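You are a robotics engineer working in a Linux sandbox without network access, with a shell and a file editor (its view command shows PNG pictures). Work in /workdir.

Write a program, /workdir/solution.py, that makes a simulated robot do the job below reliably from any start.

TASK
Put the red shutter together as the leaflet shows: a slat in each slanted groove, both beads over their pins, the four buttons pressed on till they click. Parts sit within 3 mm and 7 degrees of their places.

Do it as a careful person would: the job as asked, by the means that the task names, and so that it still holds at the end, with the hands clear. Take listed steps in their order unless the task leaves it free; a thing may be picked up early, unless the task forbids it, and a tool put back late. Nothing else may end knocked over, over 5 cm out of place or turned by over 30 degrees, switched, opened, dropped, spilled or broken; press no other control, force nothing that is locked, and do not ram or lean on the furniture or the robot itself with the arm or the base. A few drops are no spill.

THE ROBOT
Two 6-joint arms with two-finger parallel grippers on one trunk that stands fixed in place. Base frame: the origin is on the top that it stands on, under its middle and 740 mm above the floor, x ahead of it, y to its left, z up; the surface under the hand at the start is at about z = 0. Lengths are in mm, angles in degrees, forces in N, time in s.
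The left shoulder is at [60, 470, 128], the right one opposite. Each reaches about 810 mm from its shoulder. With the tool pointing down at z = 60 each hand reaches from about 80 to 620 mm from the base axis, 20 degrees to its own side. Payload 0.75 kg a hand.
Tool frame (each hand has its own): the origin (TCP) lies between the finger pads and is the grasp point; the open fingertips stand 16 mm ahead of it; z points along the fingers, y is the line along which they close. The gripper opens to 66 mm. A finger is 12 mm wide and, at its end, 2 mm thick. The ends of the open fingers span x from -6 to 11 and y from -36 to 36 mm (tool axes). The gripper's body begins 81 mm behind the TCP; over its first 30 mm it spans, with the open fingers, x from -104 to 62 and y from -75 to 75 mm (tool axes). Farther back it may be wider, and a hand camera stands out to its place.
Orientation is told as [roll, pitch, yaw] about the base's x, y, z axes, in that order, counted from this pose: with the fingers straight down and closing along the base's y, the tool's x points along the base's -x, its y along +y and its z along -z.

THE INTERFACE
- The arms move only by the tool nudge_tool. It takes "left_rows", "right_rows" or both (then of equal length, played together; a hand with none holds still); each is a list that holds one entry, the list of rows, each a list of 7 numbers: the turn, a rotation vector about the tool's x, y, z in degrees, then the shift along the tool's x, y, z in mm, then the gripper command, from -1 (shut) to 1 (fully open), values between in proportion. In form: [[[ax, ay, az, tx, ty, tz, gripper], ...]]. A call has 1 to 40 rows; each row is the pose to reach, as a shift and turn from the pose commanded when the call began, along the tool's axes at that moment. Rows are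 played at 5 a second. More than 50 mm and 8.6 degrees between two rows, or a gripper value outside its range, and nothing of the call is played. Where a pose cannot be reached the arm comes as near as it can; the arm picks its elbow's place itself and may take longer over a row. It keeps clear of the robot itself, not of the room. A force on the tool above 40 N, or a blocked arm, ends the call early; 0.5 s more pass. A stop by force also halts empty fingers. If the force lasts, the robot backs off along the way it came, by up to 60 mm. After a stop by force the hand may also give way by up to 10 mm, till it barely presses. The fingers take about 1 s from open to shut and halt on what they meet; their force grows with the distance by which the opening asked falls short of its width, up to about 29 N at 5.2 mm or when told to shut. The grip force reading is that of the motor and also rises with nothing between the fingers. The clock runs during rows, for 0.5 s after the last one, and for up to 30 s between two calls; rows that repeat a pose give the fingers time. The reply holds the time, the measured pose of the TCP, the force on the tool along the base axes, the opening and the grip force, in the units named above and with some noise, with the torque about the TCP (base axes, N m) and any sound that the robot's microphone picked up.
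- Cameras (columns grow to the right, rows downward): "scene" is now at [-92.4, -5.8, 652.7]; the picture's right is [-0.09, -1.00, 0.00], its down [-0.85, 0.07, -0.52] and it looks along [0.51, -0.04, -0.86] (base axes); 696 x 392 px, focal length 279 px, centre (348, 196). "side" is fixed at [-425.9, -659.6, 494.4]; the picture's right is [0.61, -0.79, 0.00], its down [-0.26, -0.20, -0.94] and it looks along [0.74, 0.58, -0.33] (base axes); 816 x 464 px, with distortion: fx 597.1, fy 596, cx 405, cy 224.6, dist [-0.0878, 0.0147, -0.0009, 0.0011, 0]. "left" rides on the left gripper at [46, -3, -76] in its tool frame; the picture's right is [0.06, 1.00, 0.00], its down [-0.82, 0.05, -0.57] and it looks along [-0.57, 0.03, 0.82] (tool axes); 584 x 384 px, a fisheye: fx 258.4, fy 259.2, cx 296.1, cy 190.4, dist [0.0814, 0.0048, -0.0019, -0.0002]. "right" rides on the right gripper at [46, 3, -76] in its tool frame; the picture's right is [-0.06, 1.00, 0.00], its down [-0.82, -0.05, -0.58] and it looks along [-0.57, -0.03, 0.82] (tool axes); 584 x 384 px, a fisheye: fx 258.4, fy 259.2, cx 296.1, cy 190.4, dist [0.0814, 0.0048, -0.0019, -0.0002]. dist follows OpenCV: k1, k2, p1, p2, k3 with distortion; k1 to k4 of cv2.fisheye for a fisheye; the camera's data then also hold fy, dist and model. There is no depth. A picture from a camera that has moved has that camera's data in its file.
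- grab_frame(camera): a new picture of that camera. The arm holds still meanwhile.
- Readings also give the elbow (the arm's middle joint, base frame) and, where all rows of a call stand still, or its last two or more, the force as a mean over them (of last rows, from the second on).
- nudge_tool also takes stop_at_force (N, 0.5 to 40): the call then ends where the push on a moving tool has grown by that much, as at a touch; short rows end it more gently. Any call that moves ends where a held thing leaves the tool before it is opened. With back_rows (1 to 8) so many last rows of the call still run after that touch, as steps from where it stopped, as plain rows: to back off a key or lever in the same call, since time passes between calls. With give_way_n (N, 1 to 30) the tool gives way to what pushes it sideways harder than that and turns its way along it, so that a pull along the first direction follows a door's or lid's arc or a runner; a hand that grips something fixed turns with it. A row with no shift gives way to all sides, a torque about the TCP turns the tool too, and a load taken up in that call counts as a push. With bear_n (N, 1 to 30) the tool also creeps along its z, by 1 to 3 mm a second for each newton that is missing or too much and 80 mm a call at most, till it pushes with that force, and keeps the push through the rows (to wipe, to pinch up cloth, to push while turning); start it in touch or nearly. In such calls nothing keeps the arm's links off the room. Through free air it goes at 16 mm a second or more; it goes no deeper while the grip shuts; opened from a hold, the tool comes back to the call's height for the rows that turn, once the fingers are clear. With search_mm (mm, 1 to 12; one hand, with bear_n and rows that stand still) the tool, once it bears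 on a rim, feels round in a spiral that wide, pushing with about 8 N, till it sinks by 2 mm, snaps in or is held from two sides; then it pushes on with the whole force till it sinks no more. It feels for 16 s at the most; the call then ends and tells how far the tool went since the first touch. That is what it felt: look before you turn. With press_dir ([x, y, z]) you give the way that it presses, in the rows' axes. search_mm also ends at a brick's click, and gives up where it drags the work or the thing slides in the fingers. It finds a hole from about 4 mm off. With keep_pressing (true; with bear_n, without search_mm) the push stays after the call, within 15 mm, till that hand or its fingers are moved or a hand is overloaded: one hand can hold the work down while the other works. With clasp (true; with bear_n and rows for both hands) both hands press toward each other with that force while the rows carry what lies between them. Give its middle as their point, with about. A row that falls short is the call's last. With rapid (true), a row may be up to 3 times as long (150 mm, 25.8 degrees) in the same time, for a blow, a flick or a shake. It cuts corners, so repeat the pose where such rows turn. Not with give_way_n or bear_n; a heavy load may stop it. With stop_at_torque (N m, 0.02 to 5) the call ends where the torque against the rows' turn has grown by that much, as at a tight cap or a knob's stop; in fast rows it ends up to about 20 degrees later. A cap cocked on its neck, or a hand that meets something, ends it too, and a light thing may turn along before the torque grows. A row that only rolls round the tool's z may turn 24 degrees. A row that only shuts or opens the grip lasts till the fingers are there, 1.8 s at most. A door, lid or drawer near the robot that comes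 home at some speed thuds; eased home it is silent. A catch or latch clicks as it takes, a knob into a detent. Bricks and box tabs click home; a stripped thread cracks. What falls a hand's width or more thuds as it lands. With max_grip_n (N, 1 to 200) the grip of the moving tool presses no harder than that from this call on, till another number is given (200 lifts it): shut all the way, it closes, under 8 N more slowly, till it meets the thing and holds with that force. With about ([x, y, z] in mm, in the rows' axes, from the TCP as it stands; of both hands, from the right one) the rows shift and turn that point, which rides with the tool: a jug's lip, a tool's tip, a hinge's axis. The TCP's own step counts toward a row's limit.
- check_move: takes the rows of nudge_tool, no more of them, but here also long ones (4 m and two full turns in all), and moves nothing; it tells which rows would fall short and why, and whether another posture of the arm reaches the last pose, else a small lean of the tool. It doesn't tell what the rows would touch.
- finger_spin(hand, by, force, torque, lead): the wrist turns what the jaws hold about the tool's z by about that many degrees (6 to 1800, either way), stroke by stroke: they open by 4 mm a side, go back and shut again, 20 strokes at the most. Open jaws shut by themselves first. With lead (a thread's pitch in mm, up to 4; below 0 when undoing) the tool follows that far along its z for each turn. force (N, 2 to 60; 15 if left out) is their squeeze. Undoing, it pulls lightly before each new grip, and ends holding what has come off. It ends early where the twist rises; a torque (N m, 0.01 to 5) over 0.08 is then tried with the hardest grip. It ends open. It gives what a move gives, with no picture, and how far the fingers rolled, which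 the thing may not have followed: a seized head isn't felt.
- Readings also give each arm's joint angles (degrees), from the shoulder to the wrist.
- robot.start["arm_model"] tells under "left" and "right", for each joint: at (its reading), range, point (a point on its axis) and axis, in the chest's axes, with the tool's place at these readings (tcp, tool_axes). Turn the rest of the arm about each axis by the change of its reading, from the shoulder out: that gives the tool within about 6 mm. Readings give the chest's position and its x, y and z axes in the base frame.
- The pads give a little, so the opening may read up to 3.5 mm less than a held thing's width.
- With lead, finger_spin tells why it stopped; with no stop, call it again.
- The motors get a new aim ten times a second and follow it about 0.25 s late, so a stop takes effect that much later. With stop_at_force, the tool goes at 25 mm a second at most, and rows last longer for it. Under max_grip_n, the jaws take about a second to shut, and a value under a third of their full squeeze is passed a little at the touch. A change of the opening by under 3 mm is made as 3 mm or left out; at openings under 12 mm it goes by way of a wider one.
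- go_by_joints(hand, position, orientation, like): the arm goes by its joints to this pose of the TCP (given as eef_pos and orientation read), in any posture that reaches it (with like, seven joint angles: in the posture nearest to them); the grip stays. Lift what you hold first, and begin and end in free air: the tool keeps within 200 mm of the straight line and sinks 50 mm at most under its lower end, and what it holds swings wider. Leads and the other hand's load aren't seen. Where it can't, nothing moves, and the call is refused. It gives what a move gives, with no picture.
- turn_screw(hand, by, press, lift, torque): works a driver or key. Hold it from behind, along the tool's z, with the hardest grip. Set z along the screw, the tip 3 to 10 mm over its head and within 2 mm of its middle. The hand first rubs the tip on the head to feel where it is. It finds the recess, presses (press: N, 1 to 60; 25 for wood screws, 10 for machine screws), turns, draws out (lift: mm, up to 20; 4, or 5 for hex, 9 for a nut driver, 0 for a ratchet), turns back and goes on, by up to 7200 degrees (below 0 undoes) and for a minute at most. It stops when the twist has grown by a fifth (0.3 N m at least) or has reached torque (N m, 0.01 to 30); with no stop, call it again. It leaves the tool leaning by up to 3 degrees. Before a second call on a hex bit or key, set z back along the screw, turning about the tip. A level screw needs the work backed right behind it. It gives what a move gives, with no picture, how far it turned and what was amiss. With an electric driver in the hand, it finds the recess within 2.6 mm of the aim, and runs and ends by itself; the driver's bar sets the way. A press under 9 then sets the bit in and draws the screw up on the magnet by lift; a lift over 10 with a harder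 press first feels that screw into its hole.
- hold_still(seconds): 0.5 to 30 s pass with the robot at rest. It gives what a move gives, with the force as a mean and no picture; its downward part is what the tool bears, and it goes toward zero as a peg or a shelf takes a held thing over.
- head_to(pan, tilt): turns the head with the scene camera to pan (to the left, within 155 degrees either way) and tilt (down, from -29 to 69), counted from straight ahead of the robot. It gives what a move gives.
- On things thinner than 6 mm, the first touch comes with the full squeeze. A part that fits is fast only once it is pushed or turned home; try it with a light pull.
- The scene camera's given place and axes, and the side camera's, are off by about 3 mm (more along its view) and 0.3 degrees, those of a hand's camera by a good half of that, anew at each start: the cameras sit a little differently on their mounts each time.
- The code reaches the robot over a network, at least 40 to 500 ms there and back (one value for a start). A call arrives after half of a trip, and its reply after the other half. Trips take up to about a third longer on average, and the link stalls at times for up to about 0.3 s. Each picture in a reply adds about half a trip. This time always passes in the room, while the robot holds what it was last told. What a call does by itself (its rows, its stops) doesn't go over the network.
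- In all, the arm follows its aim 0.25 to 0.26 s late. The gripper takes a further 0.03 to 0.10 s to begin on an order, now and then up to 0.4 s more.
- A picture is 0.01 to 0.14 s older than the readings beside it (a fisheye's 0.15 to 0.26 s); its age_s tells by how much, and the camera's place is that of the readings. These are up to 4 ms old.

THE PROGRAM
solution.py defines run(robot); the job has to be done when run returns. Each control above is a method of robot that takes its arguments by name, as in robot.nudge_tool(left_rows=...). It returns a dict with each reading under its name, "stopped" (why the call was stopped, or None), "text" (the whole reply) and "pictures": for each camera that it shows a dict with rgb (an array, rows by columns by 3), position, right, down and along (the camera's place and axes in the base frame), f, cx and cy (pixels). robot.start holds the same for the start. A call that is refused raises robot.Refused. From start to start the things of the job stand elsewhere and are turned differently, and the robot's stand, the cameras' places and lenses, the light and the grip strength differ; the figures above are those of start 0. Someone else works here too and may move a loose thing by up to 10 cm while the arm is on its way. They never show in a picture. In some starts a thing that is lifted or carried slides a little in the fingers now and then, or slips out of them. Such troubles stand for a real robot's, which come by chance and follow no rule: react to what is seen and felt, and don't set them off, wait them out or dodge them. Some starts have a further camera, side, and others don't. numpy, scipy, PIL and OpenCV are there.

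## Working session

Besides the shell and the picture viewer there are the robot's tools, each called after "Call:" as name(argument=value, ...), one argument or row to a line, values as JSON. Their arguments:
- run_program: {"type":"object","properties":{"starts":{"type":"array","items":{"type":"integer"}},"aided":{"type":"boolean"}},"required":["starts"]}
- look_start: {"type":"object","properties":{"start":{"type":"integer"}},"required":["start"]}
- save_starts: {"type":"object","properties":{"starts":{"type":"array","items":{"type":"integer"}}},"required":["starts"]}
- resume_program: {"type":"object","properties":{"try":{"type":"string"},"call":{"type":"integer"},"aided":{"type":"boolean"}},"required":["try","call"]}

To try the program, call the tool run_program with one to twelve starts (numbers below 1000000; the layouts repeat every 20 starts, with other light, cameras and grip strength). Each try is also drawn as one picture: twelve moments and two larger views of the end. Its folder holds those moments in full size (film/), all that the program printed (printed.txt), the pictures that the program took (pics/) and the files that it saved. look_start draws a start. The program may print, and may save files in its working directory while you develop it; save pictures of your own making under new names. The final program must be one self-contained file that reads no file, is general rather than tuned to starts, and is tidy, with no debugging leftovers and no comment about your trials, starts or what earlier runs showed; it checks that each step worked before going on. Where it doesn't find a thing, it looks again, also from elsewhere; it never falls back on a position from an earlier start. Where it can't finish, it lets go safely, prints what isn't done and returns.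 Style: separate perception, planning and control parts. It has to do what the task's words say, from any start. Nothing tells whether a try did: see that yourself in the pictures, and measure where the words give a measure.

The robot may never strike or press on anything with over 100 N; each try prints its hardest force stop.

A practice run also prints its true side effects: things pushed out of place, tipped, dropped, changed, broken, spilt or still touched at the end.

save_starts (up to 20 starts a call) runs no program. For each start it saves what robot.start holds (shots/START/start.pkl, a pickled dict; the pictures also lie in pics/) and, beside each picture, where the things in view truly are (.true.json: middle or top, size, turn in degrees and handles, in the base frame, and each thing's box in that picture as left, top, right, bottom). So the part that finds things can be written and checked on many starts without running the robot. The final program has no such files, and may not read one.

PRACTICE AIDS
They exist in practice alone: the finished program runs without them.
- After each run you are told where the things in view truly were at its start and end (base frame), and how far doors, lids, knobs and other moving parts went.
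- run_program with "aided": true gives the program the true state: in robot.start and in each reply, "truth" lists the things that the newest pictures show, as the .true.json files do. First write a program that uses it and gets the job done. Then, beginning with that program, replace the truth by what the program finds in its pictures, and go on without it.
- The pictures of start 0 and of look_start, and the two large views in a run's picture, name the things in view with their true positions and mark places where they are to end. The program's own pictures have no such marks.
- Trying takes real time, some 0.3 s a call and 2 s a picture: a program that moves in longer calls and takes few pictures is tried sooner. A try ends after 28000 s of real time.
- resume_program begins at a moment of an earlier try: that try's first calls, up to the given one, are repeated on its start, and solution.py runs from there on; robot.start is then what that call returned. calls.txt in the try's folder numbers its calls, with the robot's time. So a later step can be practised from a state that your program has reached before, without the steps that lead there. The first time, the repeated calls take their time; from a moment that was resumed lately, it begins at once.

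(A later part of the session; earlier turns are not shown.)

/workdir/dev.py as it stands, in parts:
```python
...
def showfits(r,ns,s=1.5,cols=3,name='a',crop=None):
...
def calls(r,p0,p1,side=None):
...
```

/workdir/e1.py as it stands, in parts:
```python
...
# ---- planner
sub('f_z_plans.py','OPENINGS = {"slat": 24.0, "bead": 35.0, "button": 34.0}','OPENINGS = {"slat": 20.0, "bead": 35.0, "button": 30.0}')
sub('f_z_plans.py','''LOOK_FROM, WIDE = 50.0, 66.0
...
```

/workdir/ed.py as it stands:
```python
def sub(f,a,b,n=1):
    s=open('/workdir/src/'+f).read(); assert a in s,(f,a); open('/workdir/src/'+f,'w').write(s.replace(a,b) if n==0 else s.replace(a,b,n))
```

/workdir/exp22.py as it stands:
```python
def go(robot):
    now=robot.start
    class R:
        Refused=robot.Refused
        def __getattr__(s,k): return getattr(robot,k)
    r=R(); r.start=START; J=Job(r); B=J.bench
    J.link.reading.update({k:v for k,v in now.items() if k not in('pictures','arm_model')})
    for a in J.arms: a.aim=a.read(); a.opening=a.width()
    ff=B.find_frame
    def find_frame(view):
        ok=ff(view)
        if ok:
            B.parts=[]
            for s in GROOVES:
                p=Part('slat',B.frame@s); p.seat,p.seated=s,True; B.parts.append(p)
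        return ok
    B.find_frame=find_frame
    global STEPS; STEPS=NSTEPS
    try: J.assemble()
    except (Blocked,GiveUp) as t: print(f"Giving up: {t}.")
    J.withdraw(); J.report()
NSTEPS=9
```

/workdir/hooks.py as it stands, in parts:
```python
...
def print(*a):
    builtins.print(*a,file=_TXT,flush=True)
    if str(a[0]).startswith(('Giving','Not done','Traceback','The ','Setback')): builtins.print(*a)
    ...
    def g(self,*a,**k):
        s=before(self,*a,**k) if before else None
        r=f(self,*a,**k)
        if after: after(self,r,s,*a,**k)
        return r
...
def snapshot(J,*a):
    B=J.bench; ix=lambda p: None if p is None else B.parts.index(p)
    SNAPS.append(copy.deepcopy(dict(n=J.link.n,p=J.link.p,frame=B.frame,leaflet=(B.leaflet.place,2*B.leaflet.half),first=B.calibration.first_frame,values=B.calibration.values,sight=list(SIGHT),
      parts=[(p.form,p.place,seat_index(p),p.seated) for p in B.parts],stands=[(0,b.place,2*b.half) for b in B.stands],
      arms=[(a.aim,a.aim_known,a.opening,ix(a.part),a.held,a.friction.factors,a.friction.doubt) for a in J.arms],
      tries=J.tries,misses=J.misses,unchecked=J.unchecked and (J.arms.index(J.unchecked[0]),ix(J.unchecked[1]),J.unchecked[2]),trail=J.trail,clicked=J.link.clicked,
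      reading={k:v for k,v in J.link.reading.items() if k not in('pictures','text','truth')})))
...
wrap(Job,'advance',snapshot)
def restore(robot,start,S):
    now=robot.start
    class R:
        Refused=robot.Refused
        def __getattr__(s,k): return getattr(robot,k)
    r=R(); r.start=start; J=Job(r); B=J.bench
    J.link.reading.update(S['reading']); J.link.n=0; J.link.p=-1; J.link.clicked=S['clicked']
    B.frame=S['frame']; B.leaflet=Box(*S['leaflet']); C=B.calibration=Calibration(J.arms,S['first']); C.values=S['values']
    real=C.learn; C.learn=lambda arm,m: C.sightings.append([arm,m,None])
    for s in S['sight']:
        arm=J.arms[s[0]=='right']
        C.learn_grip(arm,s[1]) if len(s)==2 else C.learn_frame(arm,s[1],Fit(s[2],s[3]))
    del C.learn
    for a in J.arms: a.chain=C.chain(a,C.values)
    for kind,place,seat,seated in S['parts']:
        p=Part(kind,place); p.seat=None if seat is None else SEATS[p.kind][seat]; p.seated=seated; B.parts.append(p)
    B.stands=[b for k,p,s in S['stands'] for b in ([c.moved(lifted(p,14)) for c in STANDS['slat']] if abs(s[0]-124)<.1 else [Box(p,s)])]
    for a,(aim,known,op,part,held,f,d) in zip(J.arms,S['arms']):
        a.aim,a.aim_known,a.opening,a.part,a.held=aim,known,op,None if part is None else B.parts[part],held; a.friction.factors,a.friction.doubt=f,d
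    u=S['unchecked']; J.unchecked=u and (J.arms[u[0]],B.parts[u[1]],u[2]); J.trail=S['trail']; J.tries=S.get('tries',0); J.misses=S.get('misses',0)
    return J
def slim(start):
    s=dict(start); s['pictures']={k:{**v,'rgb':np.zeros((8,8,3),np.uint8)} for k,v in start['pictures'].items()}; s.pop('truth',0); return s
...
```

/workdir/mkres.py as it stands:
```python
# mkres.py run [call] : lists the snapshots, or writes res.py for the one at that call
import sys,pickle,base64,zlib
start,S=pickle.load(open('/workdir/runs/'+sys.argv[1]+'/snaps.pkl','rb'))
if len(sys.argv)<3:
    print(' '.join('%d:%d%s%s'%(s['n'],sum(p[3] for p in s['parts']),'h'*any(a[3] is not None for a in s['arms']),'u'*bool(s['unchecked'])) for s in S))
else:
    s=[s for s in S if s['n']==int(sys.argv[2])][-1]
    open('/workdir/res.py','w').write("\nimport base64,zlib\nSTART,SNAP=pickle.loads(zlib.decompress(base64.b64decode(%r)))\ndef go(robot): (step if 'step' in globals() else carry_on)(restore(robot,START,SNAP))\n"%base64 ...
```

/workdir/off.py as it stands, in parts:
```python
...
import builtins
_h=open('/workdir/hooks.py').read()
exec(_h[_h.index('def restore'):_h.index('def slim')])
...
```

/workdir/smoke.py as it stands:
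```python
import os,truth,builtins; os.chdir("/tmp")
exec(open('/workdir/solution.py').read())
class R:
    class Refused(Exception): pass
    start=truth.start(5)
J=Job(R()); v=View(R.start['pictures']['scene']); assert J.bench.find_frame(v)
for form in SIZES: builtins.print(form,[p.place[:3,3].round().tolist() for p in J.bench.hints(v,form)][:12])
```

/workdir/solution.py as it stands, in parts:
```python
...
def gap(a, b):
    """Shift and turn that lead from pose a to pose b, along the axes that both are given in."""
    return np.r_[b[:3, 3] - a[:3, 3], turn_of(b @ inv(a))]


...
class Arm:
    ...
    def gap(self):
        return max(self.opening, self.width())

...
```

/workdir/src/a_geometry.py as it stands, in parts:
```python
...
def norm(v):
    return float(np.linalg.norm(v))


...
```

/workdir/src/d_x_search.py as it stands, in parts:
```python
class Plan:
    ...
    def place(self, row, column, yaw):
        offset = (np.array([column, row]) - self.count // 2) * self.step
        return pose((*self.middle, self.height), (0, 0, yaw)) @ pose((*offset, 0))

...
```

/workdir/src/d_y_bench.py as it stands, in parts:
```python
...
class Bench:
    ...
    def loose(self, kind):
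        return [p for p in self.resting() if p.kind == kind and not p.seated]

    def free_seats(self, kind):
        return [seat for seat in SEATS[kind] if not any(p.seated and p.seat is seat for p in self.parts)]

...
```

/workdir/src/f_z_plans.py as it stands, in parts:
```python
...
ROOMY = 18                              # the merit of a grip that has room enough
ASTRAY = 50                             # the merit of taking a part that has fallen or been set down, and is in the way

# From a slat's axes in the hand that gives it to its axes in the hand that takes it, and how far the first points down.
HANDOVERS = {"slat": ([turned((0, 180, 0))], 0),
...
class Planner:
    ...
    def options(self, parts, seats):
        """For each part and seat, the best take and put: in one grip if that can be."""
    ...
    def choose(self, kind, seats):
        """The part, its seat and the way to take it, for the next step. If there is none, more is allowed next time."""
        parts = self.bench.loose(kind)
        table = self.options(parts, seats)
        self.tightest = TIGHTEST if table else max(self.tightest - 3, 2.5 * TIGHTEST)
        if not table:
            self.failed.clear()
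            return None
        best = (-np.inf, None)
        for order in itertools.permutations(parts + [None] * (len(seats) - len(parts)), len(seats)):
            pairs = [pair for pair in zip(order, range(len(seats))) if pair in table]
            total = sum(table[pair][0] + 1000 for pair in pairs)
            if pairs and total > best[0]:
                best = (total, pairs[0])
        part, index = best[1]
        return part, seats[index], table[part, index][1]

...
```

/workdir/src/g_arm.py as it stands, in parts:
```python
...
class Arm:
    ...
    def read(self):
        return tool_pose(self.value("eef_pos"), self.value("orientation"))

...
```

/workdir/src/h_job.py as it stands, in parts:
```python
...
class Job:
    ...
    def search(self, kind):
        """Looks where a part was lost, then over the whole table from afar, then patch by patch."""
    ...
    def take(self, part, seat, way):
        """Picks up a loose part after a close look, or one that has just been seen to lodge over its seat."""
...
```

```bash
cd /workdir && cut -c1-160 runs/061_start164/log.txt | head -70; python3 mkres.py 061_start164
```

```text
   p9 NOFRAME 453/0.67 454/0.67 310/0.59 288/0.50 276/0.56 260/0.46
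c33 p13 look button [160. -34.   8.] lacking 1
c35 p14 look button [ 248. -350.    8.] lacking 0
c40 p17 look bead [259. -84.  24.] lacking 2
c40 p17 DRAW [208. -96.  24.] right [-20.   0.   0.]
   touch -25.4 [0.1, 1.8, 14.1]
Setback: a bead had to be drawn aside.
c52 p18 look bead [208. -96.   0.] lacking 2
c57 p21 look bead [259. -81.  24.] lacking 2
c57 p21 DRAW [ 206. -136.   24.] right [-20.   0.   0.]
   touch -25.9 [-1.0, -1.8, 18.0]
Setback: a bead had to be drawn aside.
c71 p22 look bead [ 206. -136.    0.] lacking 2
c76 p25 look bead [259. -81.  24.] lacking 2
c76 p25 DRAW [205. -54.  24.] right [-20.   0.   0.]
   touch -25.0 [-0.1, 1.0, 13.6]
Setback: a bead had to be drawn aside.
c88 p26 look bead [205. -54.   0.] lacking 2
c93 p29 look bead [259. -81.  24.] lacking 2
c93 p29 DRAW [205. -92.  24.] right [-20.   0.   0.]
   touch -25.5 [0.4, -0.3, 15.1]
Setback: a bead had to be drawn aside.
c105 p30 look bead [205. -92.   0.] lacking 2
c110 p33 look bead [259. -81.  24.] lacking 2
c110 p33 DRAW [202. -53.  24.] left [-20.   0.   0.]
   touch -27.3 [-1.6, 2.8, 13.2]
Setback: a bead had to be drawn aside.
c125 p34 look bead [202. -53.   0.] lacking 2
c130 p37 look bead [259. -81.  24.] lacking 1
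c130 p37 DRAW [256. -81.  24.] right [20.  0.  0.]
   touch -25.3 [-0.4, 0.4, 14.2]
Setback: a bead had to be drawn aside.
c142 p38 look bead [256. -81.   0.] lacking 1
c146 p40 look bead [262. -81.  16.] lacking 1
c150 p42 look bead [268. -84.  24.] lacking 1
c150 p42 DRAW [256. -82.  24.] right [-20.   0.   0.]
   touch -25.2 [0.3, -0.1, 12.4]
Setback: a bead had to be drawn aside.
c162 p43 look bead [256. -82.   0.] lacking 1
c166 p45 look bead [259. -84.  16.] lacking 1
c170 p47 look bead [268. -84.  24.] lacking 1
c170 p47 DRAW [ 256. -127.   24.] right [-20.   0.   0.]
   touch -26.5 [-1.9, -2.1, 20.3]
Setback: a bead had to be drawn aside.
c183 p48 look bead [ 256. -127.    0.] lacking 1
c187 p50 look bead [262. -81.  16.] lacking 1
c191 p52 look bead [268. -81.  24.] lacking 0
c193 p53 look bead [253. -81.  24.] lacking 0
Giving up: too much went wrong.
Not done: 2 of 2 beads are not in place.
Not done: 4 of 4 buttons are not in place.
END real 428 cpu 150
35:9 50:9 69:9 86:9 103:9 122:9 140:9 160:9 181:9
```

```bash
cd /workdir && python3 - <<'E'
from dev import *
calls('061_start164',17,18)
showfits('061_start164',[17,18,34,38,42,53],1.0,2,'b164',crop=(60,0,524,200))
im=cv2.imread('v/b164.png'); cv2.imwrite('v/b164.png',cv2.resize(im,None,fx=1.5,fy=1.5,interpolation=cv2.INTER_CUBIC))
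E
```

```text
40 pic [17] {'camera': 'right'}
41 nudge_tool right 8 903.7 [210.3, -88.4, 87.7] [0.9, -0.9, -0.6] F [1.3, 1.0, 3.3] w 0.0 24.3 
42 nudge_tool right 11 906.6 [210.2, -87.9, 59.4] [1.0, -0.9, -0.5] F [1.0, 1.2, 3.2] w 0.0 23.8 
43 nudge_tool right 6 908.5 [210.1, -88.3, 55.2] [0.9, -0.8, -0.5] F [1.0, 1.2, 3.5] w 0.0 23.6 
44 nudge_tool right 6 910.4 [210.1, -88.3, 51.2] [1.0, -0.8, -0.5] F [0.8, 0.9, 4.2] w 0.0 23.8 
45 nudge_tool right 6 912.3 [209.8, -88.2, 46.3] [0.9, -0.8, -0.5] F [0.5, 1.3, 4.1] w 0.0 24.4 
46 nudge_tool right 6 914.2 [209.9, -88.1, 41.3] [0.8, -0.8, -0.5] F [-0.7, -0.1, 3.7] w 0.0 23.3 
47 nudge_tool right 5 915.9 [209.9, -87.9, 37.5] [1.0, -0.8, -0.5] F [0.4, 1.0, 3.0] w 0.0 24.2 
48 nudge_tool right 6 917.8 [210.1, -87.4, 37.1] [1.2, -0.9, -0.5] F [0.1, 1.8, 14.1] w 0.0 23.6 
49 nudge_tool right 10 920.9 [189.3, -88.6, 34.7] [1.1, -0.9, -0.6] F [2.2, 8.9, -2.8] w 0.0 23.6 
50 nudge_tool right 9 923.5 [189.9, -88.5, 85.3] [1.0, -1.1, -0.7] F [0.4, 0.0, -4.8] w 0.0 23.9 
51 nudge_tool right 7 925.7 [176.0, -88.5, 189.6] [1.1, -0.6, -0.8] F [0.9, -0.8, -5.2] w 66.0 0.1 
52 pic [18] {'camera': 'right'}
```

View /workdir/v/b164.png

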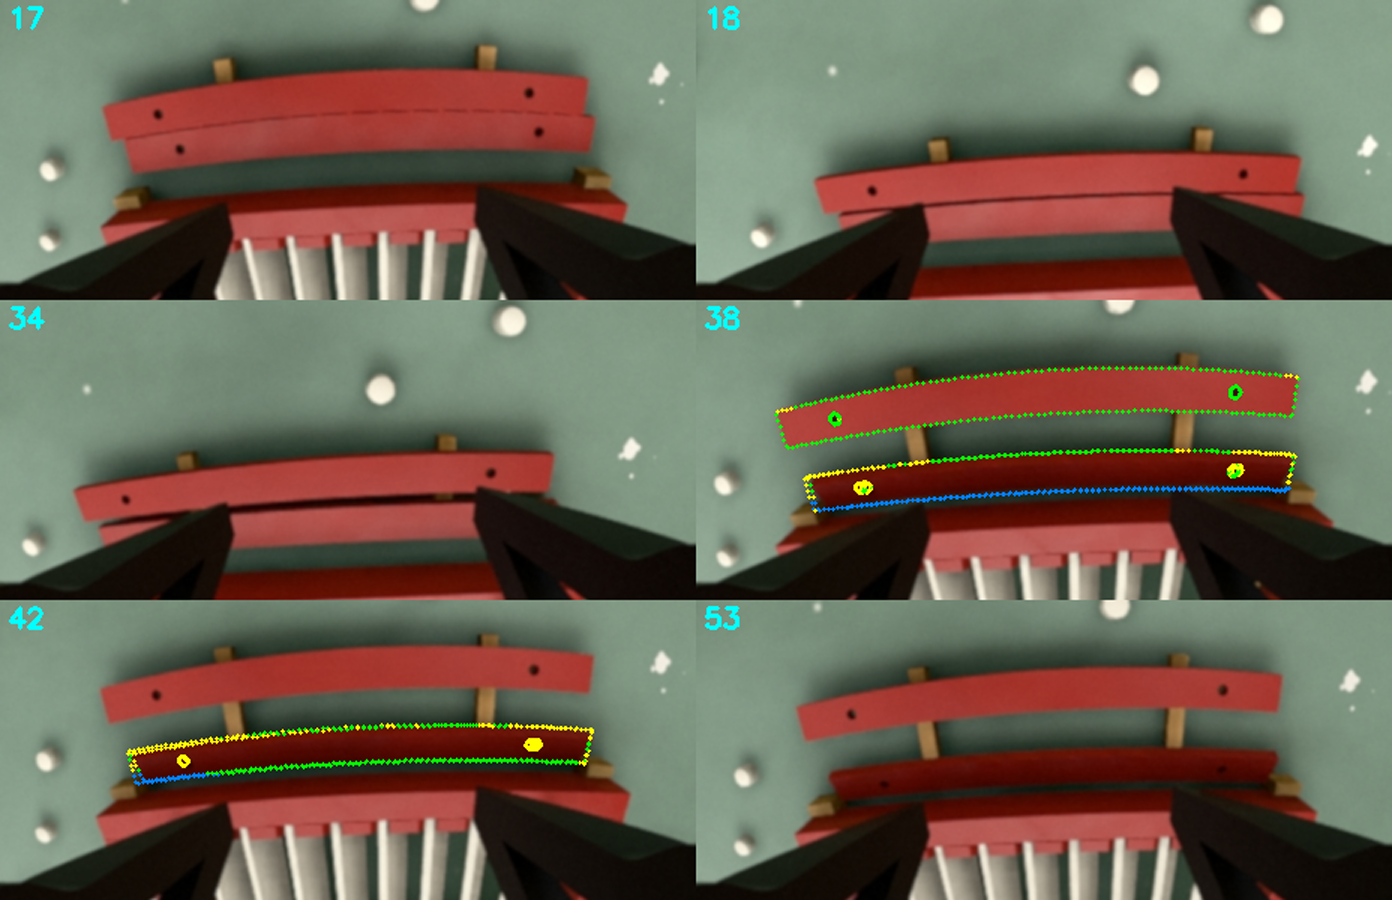

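```bash
cd /workdir && cp -r src bak/src_061_drag && cp bak/src_058/* src/ && sed -i '/draw_aside/d;/touch_down.*touch/d' hooks.py
python3 - <<'E'
import re,glob,numpy as np
for f in sorted(glob.glob('/workdir/runs/0[3-5]*_start*/log.txt')):
    lines=open(f).read().split('\n'); take=None
    for i,l in enumerate(lines):
        m=re.search(r'TAKE (flat slat|\w+) \[(.*?)\]',l)
        if m: take=(m[1],np.array(m[2].split(),float),i)
        if 'is not in the fingers' in l and take:
            nxt=[re.search(r'look .*\[(.*?)\] lacking (\d)',x) for x in lines[i:i+4]]; nxt=[n for n in nxt if n]
            if nxt: print(f.split('/')[3],take[0],'carried %.0f'%np.linalg.norm(np.array(nxt[0][1].split(),float)[:2]-take[1][:2]),'lacking',nxt[0][2],'PASS'*any('PASS' in x for x in lines[take[2]:i]))
E
grep -h "TAKE bead" runs/05[68]_start*/log.txt | cut -c1-70 | awk '{$1="";$2="";print}' | head -50
```

```text
030_start40 bead carried 1 lacking 0 
030_start40 bead carried 0 lacking 0 
030_start46 slat carried 11 lacking 0 
030_start46 slat carried 8 lacking 0 
034_start52 slat carried 0 lacking 0 
034_start56 slat carried 1 lacking 0 
039_start70 slat carried 1 lacking 0 
039_start71 slat carried 1 lacking 0 
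045_start76 slat carried 1 lacking 0 
045_start77 slat carried 7 lacking 0 
045_start82 button carried 4 lacking 0 
045_start83 bead carried 92 lacking 0 
045_start86 slat carried 3 lacking 0 
048_start100 slat carried 0 lacking 0 
048_start100 bead carried 1 lacking 0 
048_start100 bead carried 1 lacking 0 
048_start102 slat carried 1 lacking 0 
048_start103 bead carried 0 lacking 0 
048_start105 slat carried 3 lacking 0 
048_start107 bead carried 2 lacking 0 
048_start108 slat carried 1 lacking 0 
050_start105 button carried 1 lacking 0 
051_start112 slat carried 0 lacking 0 
051_start112 bead carried 2 lacking 0 
051_start119 slat carried 2 lacking 0 
051_start120 slat carried 162 lacking 1 
051_start120 slat carried 130 lacking 1 PASS
055_start126 slat carried 2 lacking 0 
055_start126 slat carried 28 lacking 0 PASS
055_start126 slat carried 1 lacking 0 
055_start126 slat carried 1 lacking 0 
055_start127 bead carried 155 lacking 1 
055_start131 slat carried 2 lacking 1 
056_start136 slat carried 129 lacking 1 
  TAKE bead [ 169. -104. 16.] -> [86. 0. 56.] right 0 t=686
  TAKE bead [ 218. -105. 16.] -> [-86. 0. 56.] left 0 t=73
  TAKE bead [ 255. -111. 17.] -> [86. 0. 56.] right 0 t=645
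  TAKE bead [ 206. -110. 17.] -> [-86. 0. 56.] left 0 t=73
  TAKE bead [238. -24. 16.] -> [86. 0. 56.] left 0 t=792
  TAKE bead [189. -23. 16.] -> [-86. 0. 56.] left 0 t=838
  TAKE bead [191. 44. 17.] -> [86. 0. 56.] left 0 t=657
  TAKE bead [240. 45. 17.] -> [-86. 0. 56.] right 0 t=709
  TAKE bead [ 254. -100. 16.] -> [86. 0. 56.] right 0 t=742
  TAKE bead [206. -98. 16.] -> [-86. 0. 56.] left 0 t=802
  TAKE bead [174. -23. 16.] -> [86. 0. 56.] left 0 t=721
  TAKE bead [126. -31. 16.] -> [-86. 0. 56.] right 0 t=768
  TAKE bead [184. -93. 16.] -> [86. 0. 56.] right 0 t=743
  TAKE bead [233. -95. 17.] -> [-86. 0. 56.] left 0 t=789
  TAKE bead [197. -81. 17.] -> [86. 0. 56.] right 0 t=680
  TAKE bead [247. -81. 17.] -> [-86. 0. 56.] left 0 t=726
  TAKE bead [ 92. -101. 16.] -> [86. 0. 56.] right 0 t=778
  TAKE bead [ 140. -101. 16.] -> [-86. 0. 56.] left 0 t=82
  TAKE bead [187. -61. 17.] -> [86. 0. 56.] right 0 t=800
  TAKE bead [236. -60. 16.] -> [-86. 0. 56.] left 0 t=853
  TAKE bead [201. 4. 17.] -> [86. 0. 56.] right 0 t=665
  TAKE bead [152. 6. 16.] -> [-86. 0. 56.] right 0 t=709
  TAKE bead [199. -99. 16.] -> [86. 0. 56.] left 0 t=685
  TAKE bead [248. -97. 16.] -> [-86. 0. 56.] left 0 t=732
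  TAKE bead [152. -66. 16.] -> [86. 0. 56.] left 0 t=642
  TAKE bead [201. -67. 16.] -> [-86. 0. 56.] right 0 t=700
  TAKE bead [139. -3. 16.] -> [86. 0. 56.] right 0 t=627
  TAKE bead [188. -7. 17.] -> [-86. 0. 56.] right 0 t=673
  TAKE bead [198. -93. 16.] -> [86. 0. 56.] right 0 t=655
  TAKE bead [247. -94. 16.] -> [-86. 0. 56.] left 0 t=695
  TAKE bead [ 256. -125. 17.] -> [86. 0. 56.] right 0 t=698
  TAKE bead [ 207. -124. 16.] -> [-86. 0. 56.] left 0 t=73
  TAKE bead [186. -89. 16.] -> [86. 0. 56.] right 0 t=776
  TAKE bead [235. -96. 16.] -> [-86. 0. 56.] right 0 t=820
  TAKE bead [190. 79. 16.] -> [86. 0. 56.] left 0 t=675
  TAKE bead [239. 76. 16.] -> [-86. 0. 56.] right 0 t=722
  TAKE bead [156. -97. 16.] -> [86. 0. 56.] right 0 t=674
  TAKE bead [ 204. -100. 17.] -> [-86. 0. 56.] left 0 t=71
  TAKE bead [207. -20. 16.] -> [86. 0. 56.] left 0 t=622
  TAKE bead [159. -24. 16.] -> [-86. 0. 56.] left 0 t=661
  TAKE bead [ 169. -104. 16.] -> [86. 0. 56.] right 0 t=647
  TAKE bead [ 218. -103. 16.] -> [-86. 0. 56.] left 0 t=68
  TAKE bead [ 256. -111. 17.] -> [86. 0. 56.] right 0 t=667
  TAKE bead [ 207. -110. 17.] -> [-86. 0. 56.] left 0 t=71
  TAKE bead [238. -24. 16.] -> [86. 0. 56.] left 0 t=635
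  TAKE bead [189. -22. 16.] -> [-86. 0. 56.] left 0 t=676
```

```bash
cd /workdir && cat > t91.py <<'E'
from dev import *
import builtins
src=open('/workdir/hooks.py').read()
exec(src[src.index('def restore'):src.index('def slim')])
class R:
    start={}
    class Refused(Exception): pass
seen=set()
for f in sorted(glob.glob('runs/058_start*/snaps.pkl')+glob.glob('runs/056_start*/snaps.pkl')):
    k=int(f.split('start')[1].split('/')[0])
    if k%20 in seen: continue
    start,S=pickle.load(open(f,'rb'))
    s=[s for s in S if sum(p[3] for p in s['parts'])==9 and not s['unchecked'] and all(a[3] is None for a in s['arms'])]
    if not s: continue
    seen.add(k%20); J=restore(R(),start,s[0]); P=J.planner
    parts=sorted(J.bench.loose('bead'),key=lambda p:-p.place[0,3]); seats=J.bench.free_seats('bead')
    T=P.options(parts,seats); g=lambda a,b:(round(T[a,b][0]),T[a,b][1].arm.side[0],T[a,b][1].lean) if (a,b) in T else None
    c=P.choose('bead',seats)
    print(k,'near first',g(parts[0],0),g(parts[1],1),'far first',g(parts[1],0),g(parts[0],1),'chosen','near' if c[0] is parts[0] else 'far')
E
python3 t91.py
```

```text
137 near first (52, 'r', 0) (53, 'l', 0) far first (52, 'r', 0) (53, 'l', 0) chosen far
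138 near first (52, 'r', 0) (53, 'l', 0) far first (52, 'r', 0) (52, 'r', 0) chosen near
139 near first (52, 'l', 0) (53, 'l', 0) far first (53, 'l', 0) (53, 'l', 0) chosen near
140 near first (52, 'l', 0) (53, 'r', 0) far first (52, 'l', 0) (53, 'r', 0) chosen far
141 near first (52, 'r', 0) (53, 'l', 0) far first (52, 'r', 0) (52, 'r', 0) chosen near
142 near first (53, 'l', 0) (53, 'r', 0) far first (53, 'r', 0) (54, 'l', 0) chosen near
143 near first (52, 'r', 0) (53, 'l', 0) far first (52, 'r', 0) (53, 'l', 0) chosen far
144 near first (52, 'r', 0) (53, 'l', 0) far first (52, 'r', 0) (53, 'l', 0) chosen far
145 near first (52, 'r', 0) (53, 'r', 0) far first (53, 'r', 0) (54, 'l', 0) chosen far
146 near first (52, 'r', 0) (53, 'l', 0) far first (52, 'r', 0) (53, 'l', 0) chosen far
147 near first (53, 'r', 0) (54, 'r', 0) far first (53, 'r', 0) (53, 'r', 0) chosen near
148 near first (52, 'l', 0) (53, 'l', 0) far first (53, 'l', 0) (53, 'l', 0) chosen far
149 near first (52, 'r', 0) (53, 'l', 0) far first (53, 'l', 0) (53, 'r', 0) chosen far
150 near first (53, 'r', 0) (54, 'r', 0) far first (53, 'r', 0) (53, 'r', 0) chosen far
151 near first (52, 'r', 0) (53, 'l', 0) far first (52, 'r', 0) (53, 'l', 0) chosen far
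152 near first (52, 'r', 0) (53, 'l', 0) far first (52, 'r', 0) (52, 'r', 0) chosen near
153 near first (52, 'r', 0) (53, 'r', 0) far first (52, 'r', 0) (53, 'r', 0) chosen far
154 near first (52, 'l', 0) (54, 'r', 0) far first (52, 'l', 0) (53, 'r', 0) chosen far
155 near first (52, 'r', 0) (53, 'l', 0) far first (53, 'r', 0) (53, 'l', 0) chosen far
156 near first (53, 'l', 0) (53, 'l', 0) far first (53, 'l', 0) (53, 'l', 0) chosen near
```

```bash
cd /workdir && python3 - <<'E'
from ed import sub
sub('f_z_plans.py','''set down, and is in the way
''','''set down, and is in the way
IN_FRONT = 10                           # the merit of taking a bead first over which the other would be carried
''')
sub('f_z_plans.py','''        best = (-np.inf, None)
        for order in''','''        best, nearest = (-np.inf, None), min(parts, key=lambda part: norm(gap(part.place, self.bench.frame)[:3]))
        for order in''')
sub('f_z_plans.py','''total = sum(table[pair][0] + 1000 for pair in pairs)
''','''total = sum(table[pair][0] + 1000 for pair in pairs) + IN_FRONT * (kind == "bead" and order[0] is nearest)
''')
E
python3 t91.py | awk '{print $NF}' | sort | uniq -c; cat src/*.py > solution.py && cp solution.py bak/solution_062.py && python3 smoke.py | cut -c1-80; python3 lint.py | grep -v "unused local"; awk 'length>120' solution.py; diff bak/solution_059.py solution.py
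```

```text
     20 near
slat [[281.0, -416.0, 24.0], [292.0, -449.0, 24.0], [245.0, 223.0, 24.0], [263.0
flat slat [[3.0, 555.0, 46.0], [-23.0, 552.0, 24.0], [-41.0, -553.0, 24.0], [4.0
bead [[139.0, -102.0, 16.0], [97.0, -105.0, 16.0]]
button [[120.0, 272.0, 8.0], [122.0, -372.0, 8.0], [-36.0, -98.0, 8.0], [96.0, 1
unused def run
unused global run
blank3 []
1060a1061
> IN_FRONT = 10                           # the merit of taking a bead first over which the other would be carried
1231c1232
<         best = (-np.inf, None)
---
>         best, nearest = (-np.inf, None), min(parts, key=lambda part: norm(gap(part.place, self.bench.frame)[:3]))
1234c1235
<             total = sum(table[pair][0] + 1000 for pair in pairs)
---
>             total = sum(table[pair][0] + 1000 for pair in pairs) + IN_FRONT * (kind == "bead" and order[0] is nearest)
```

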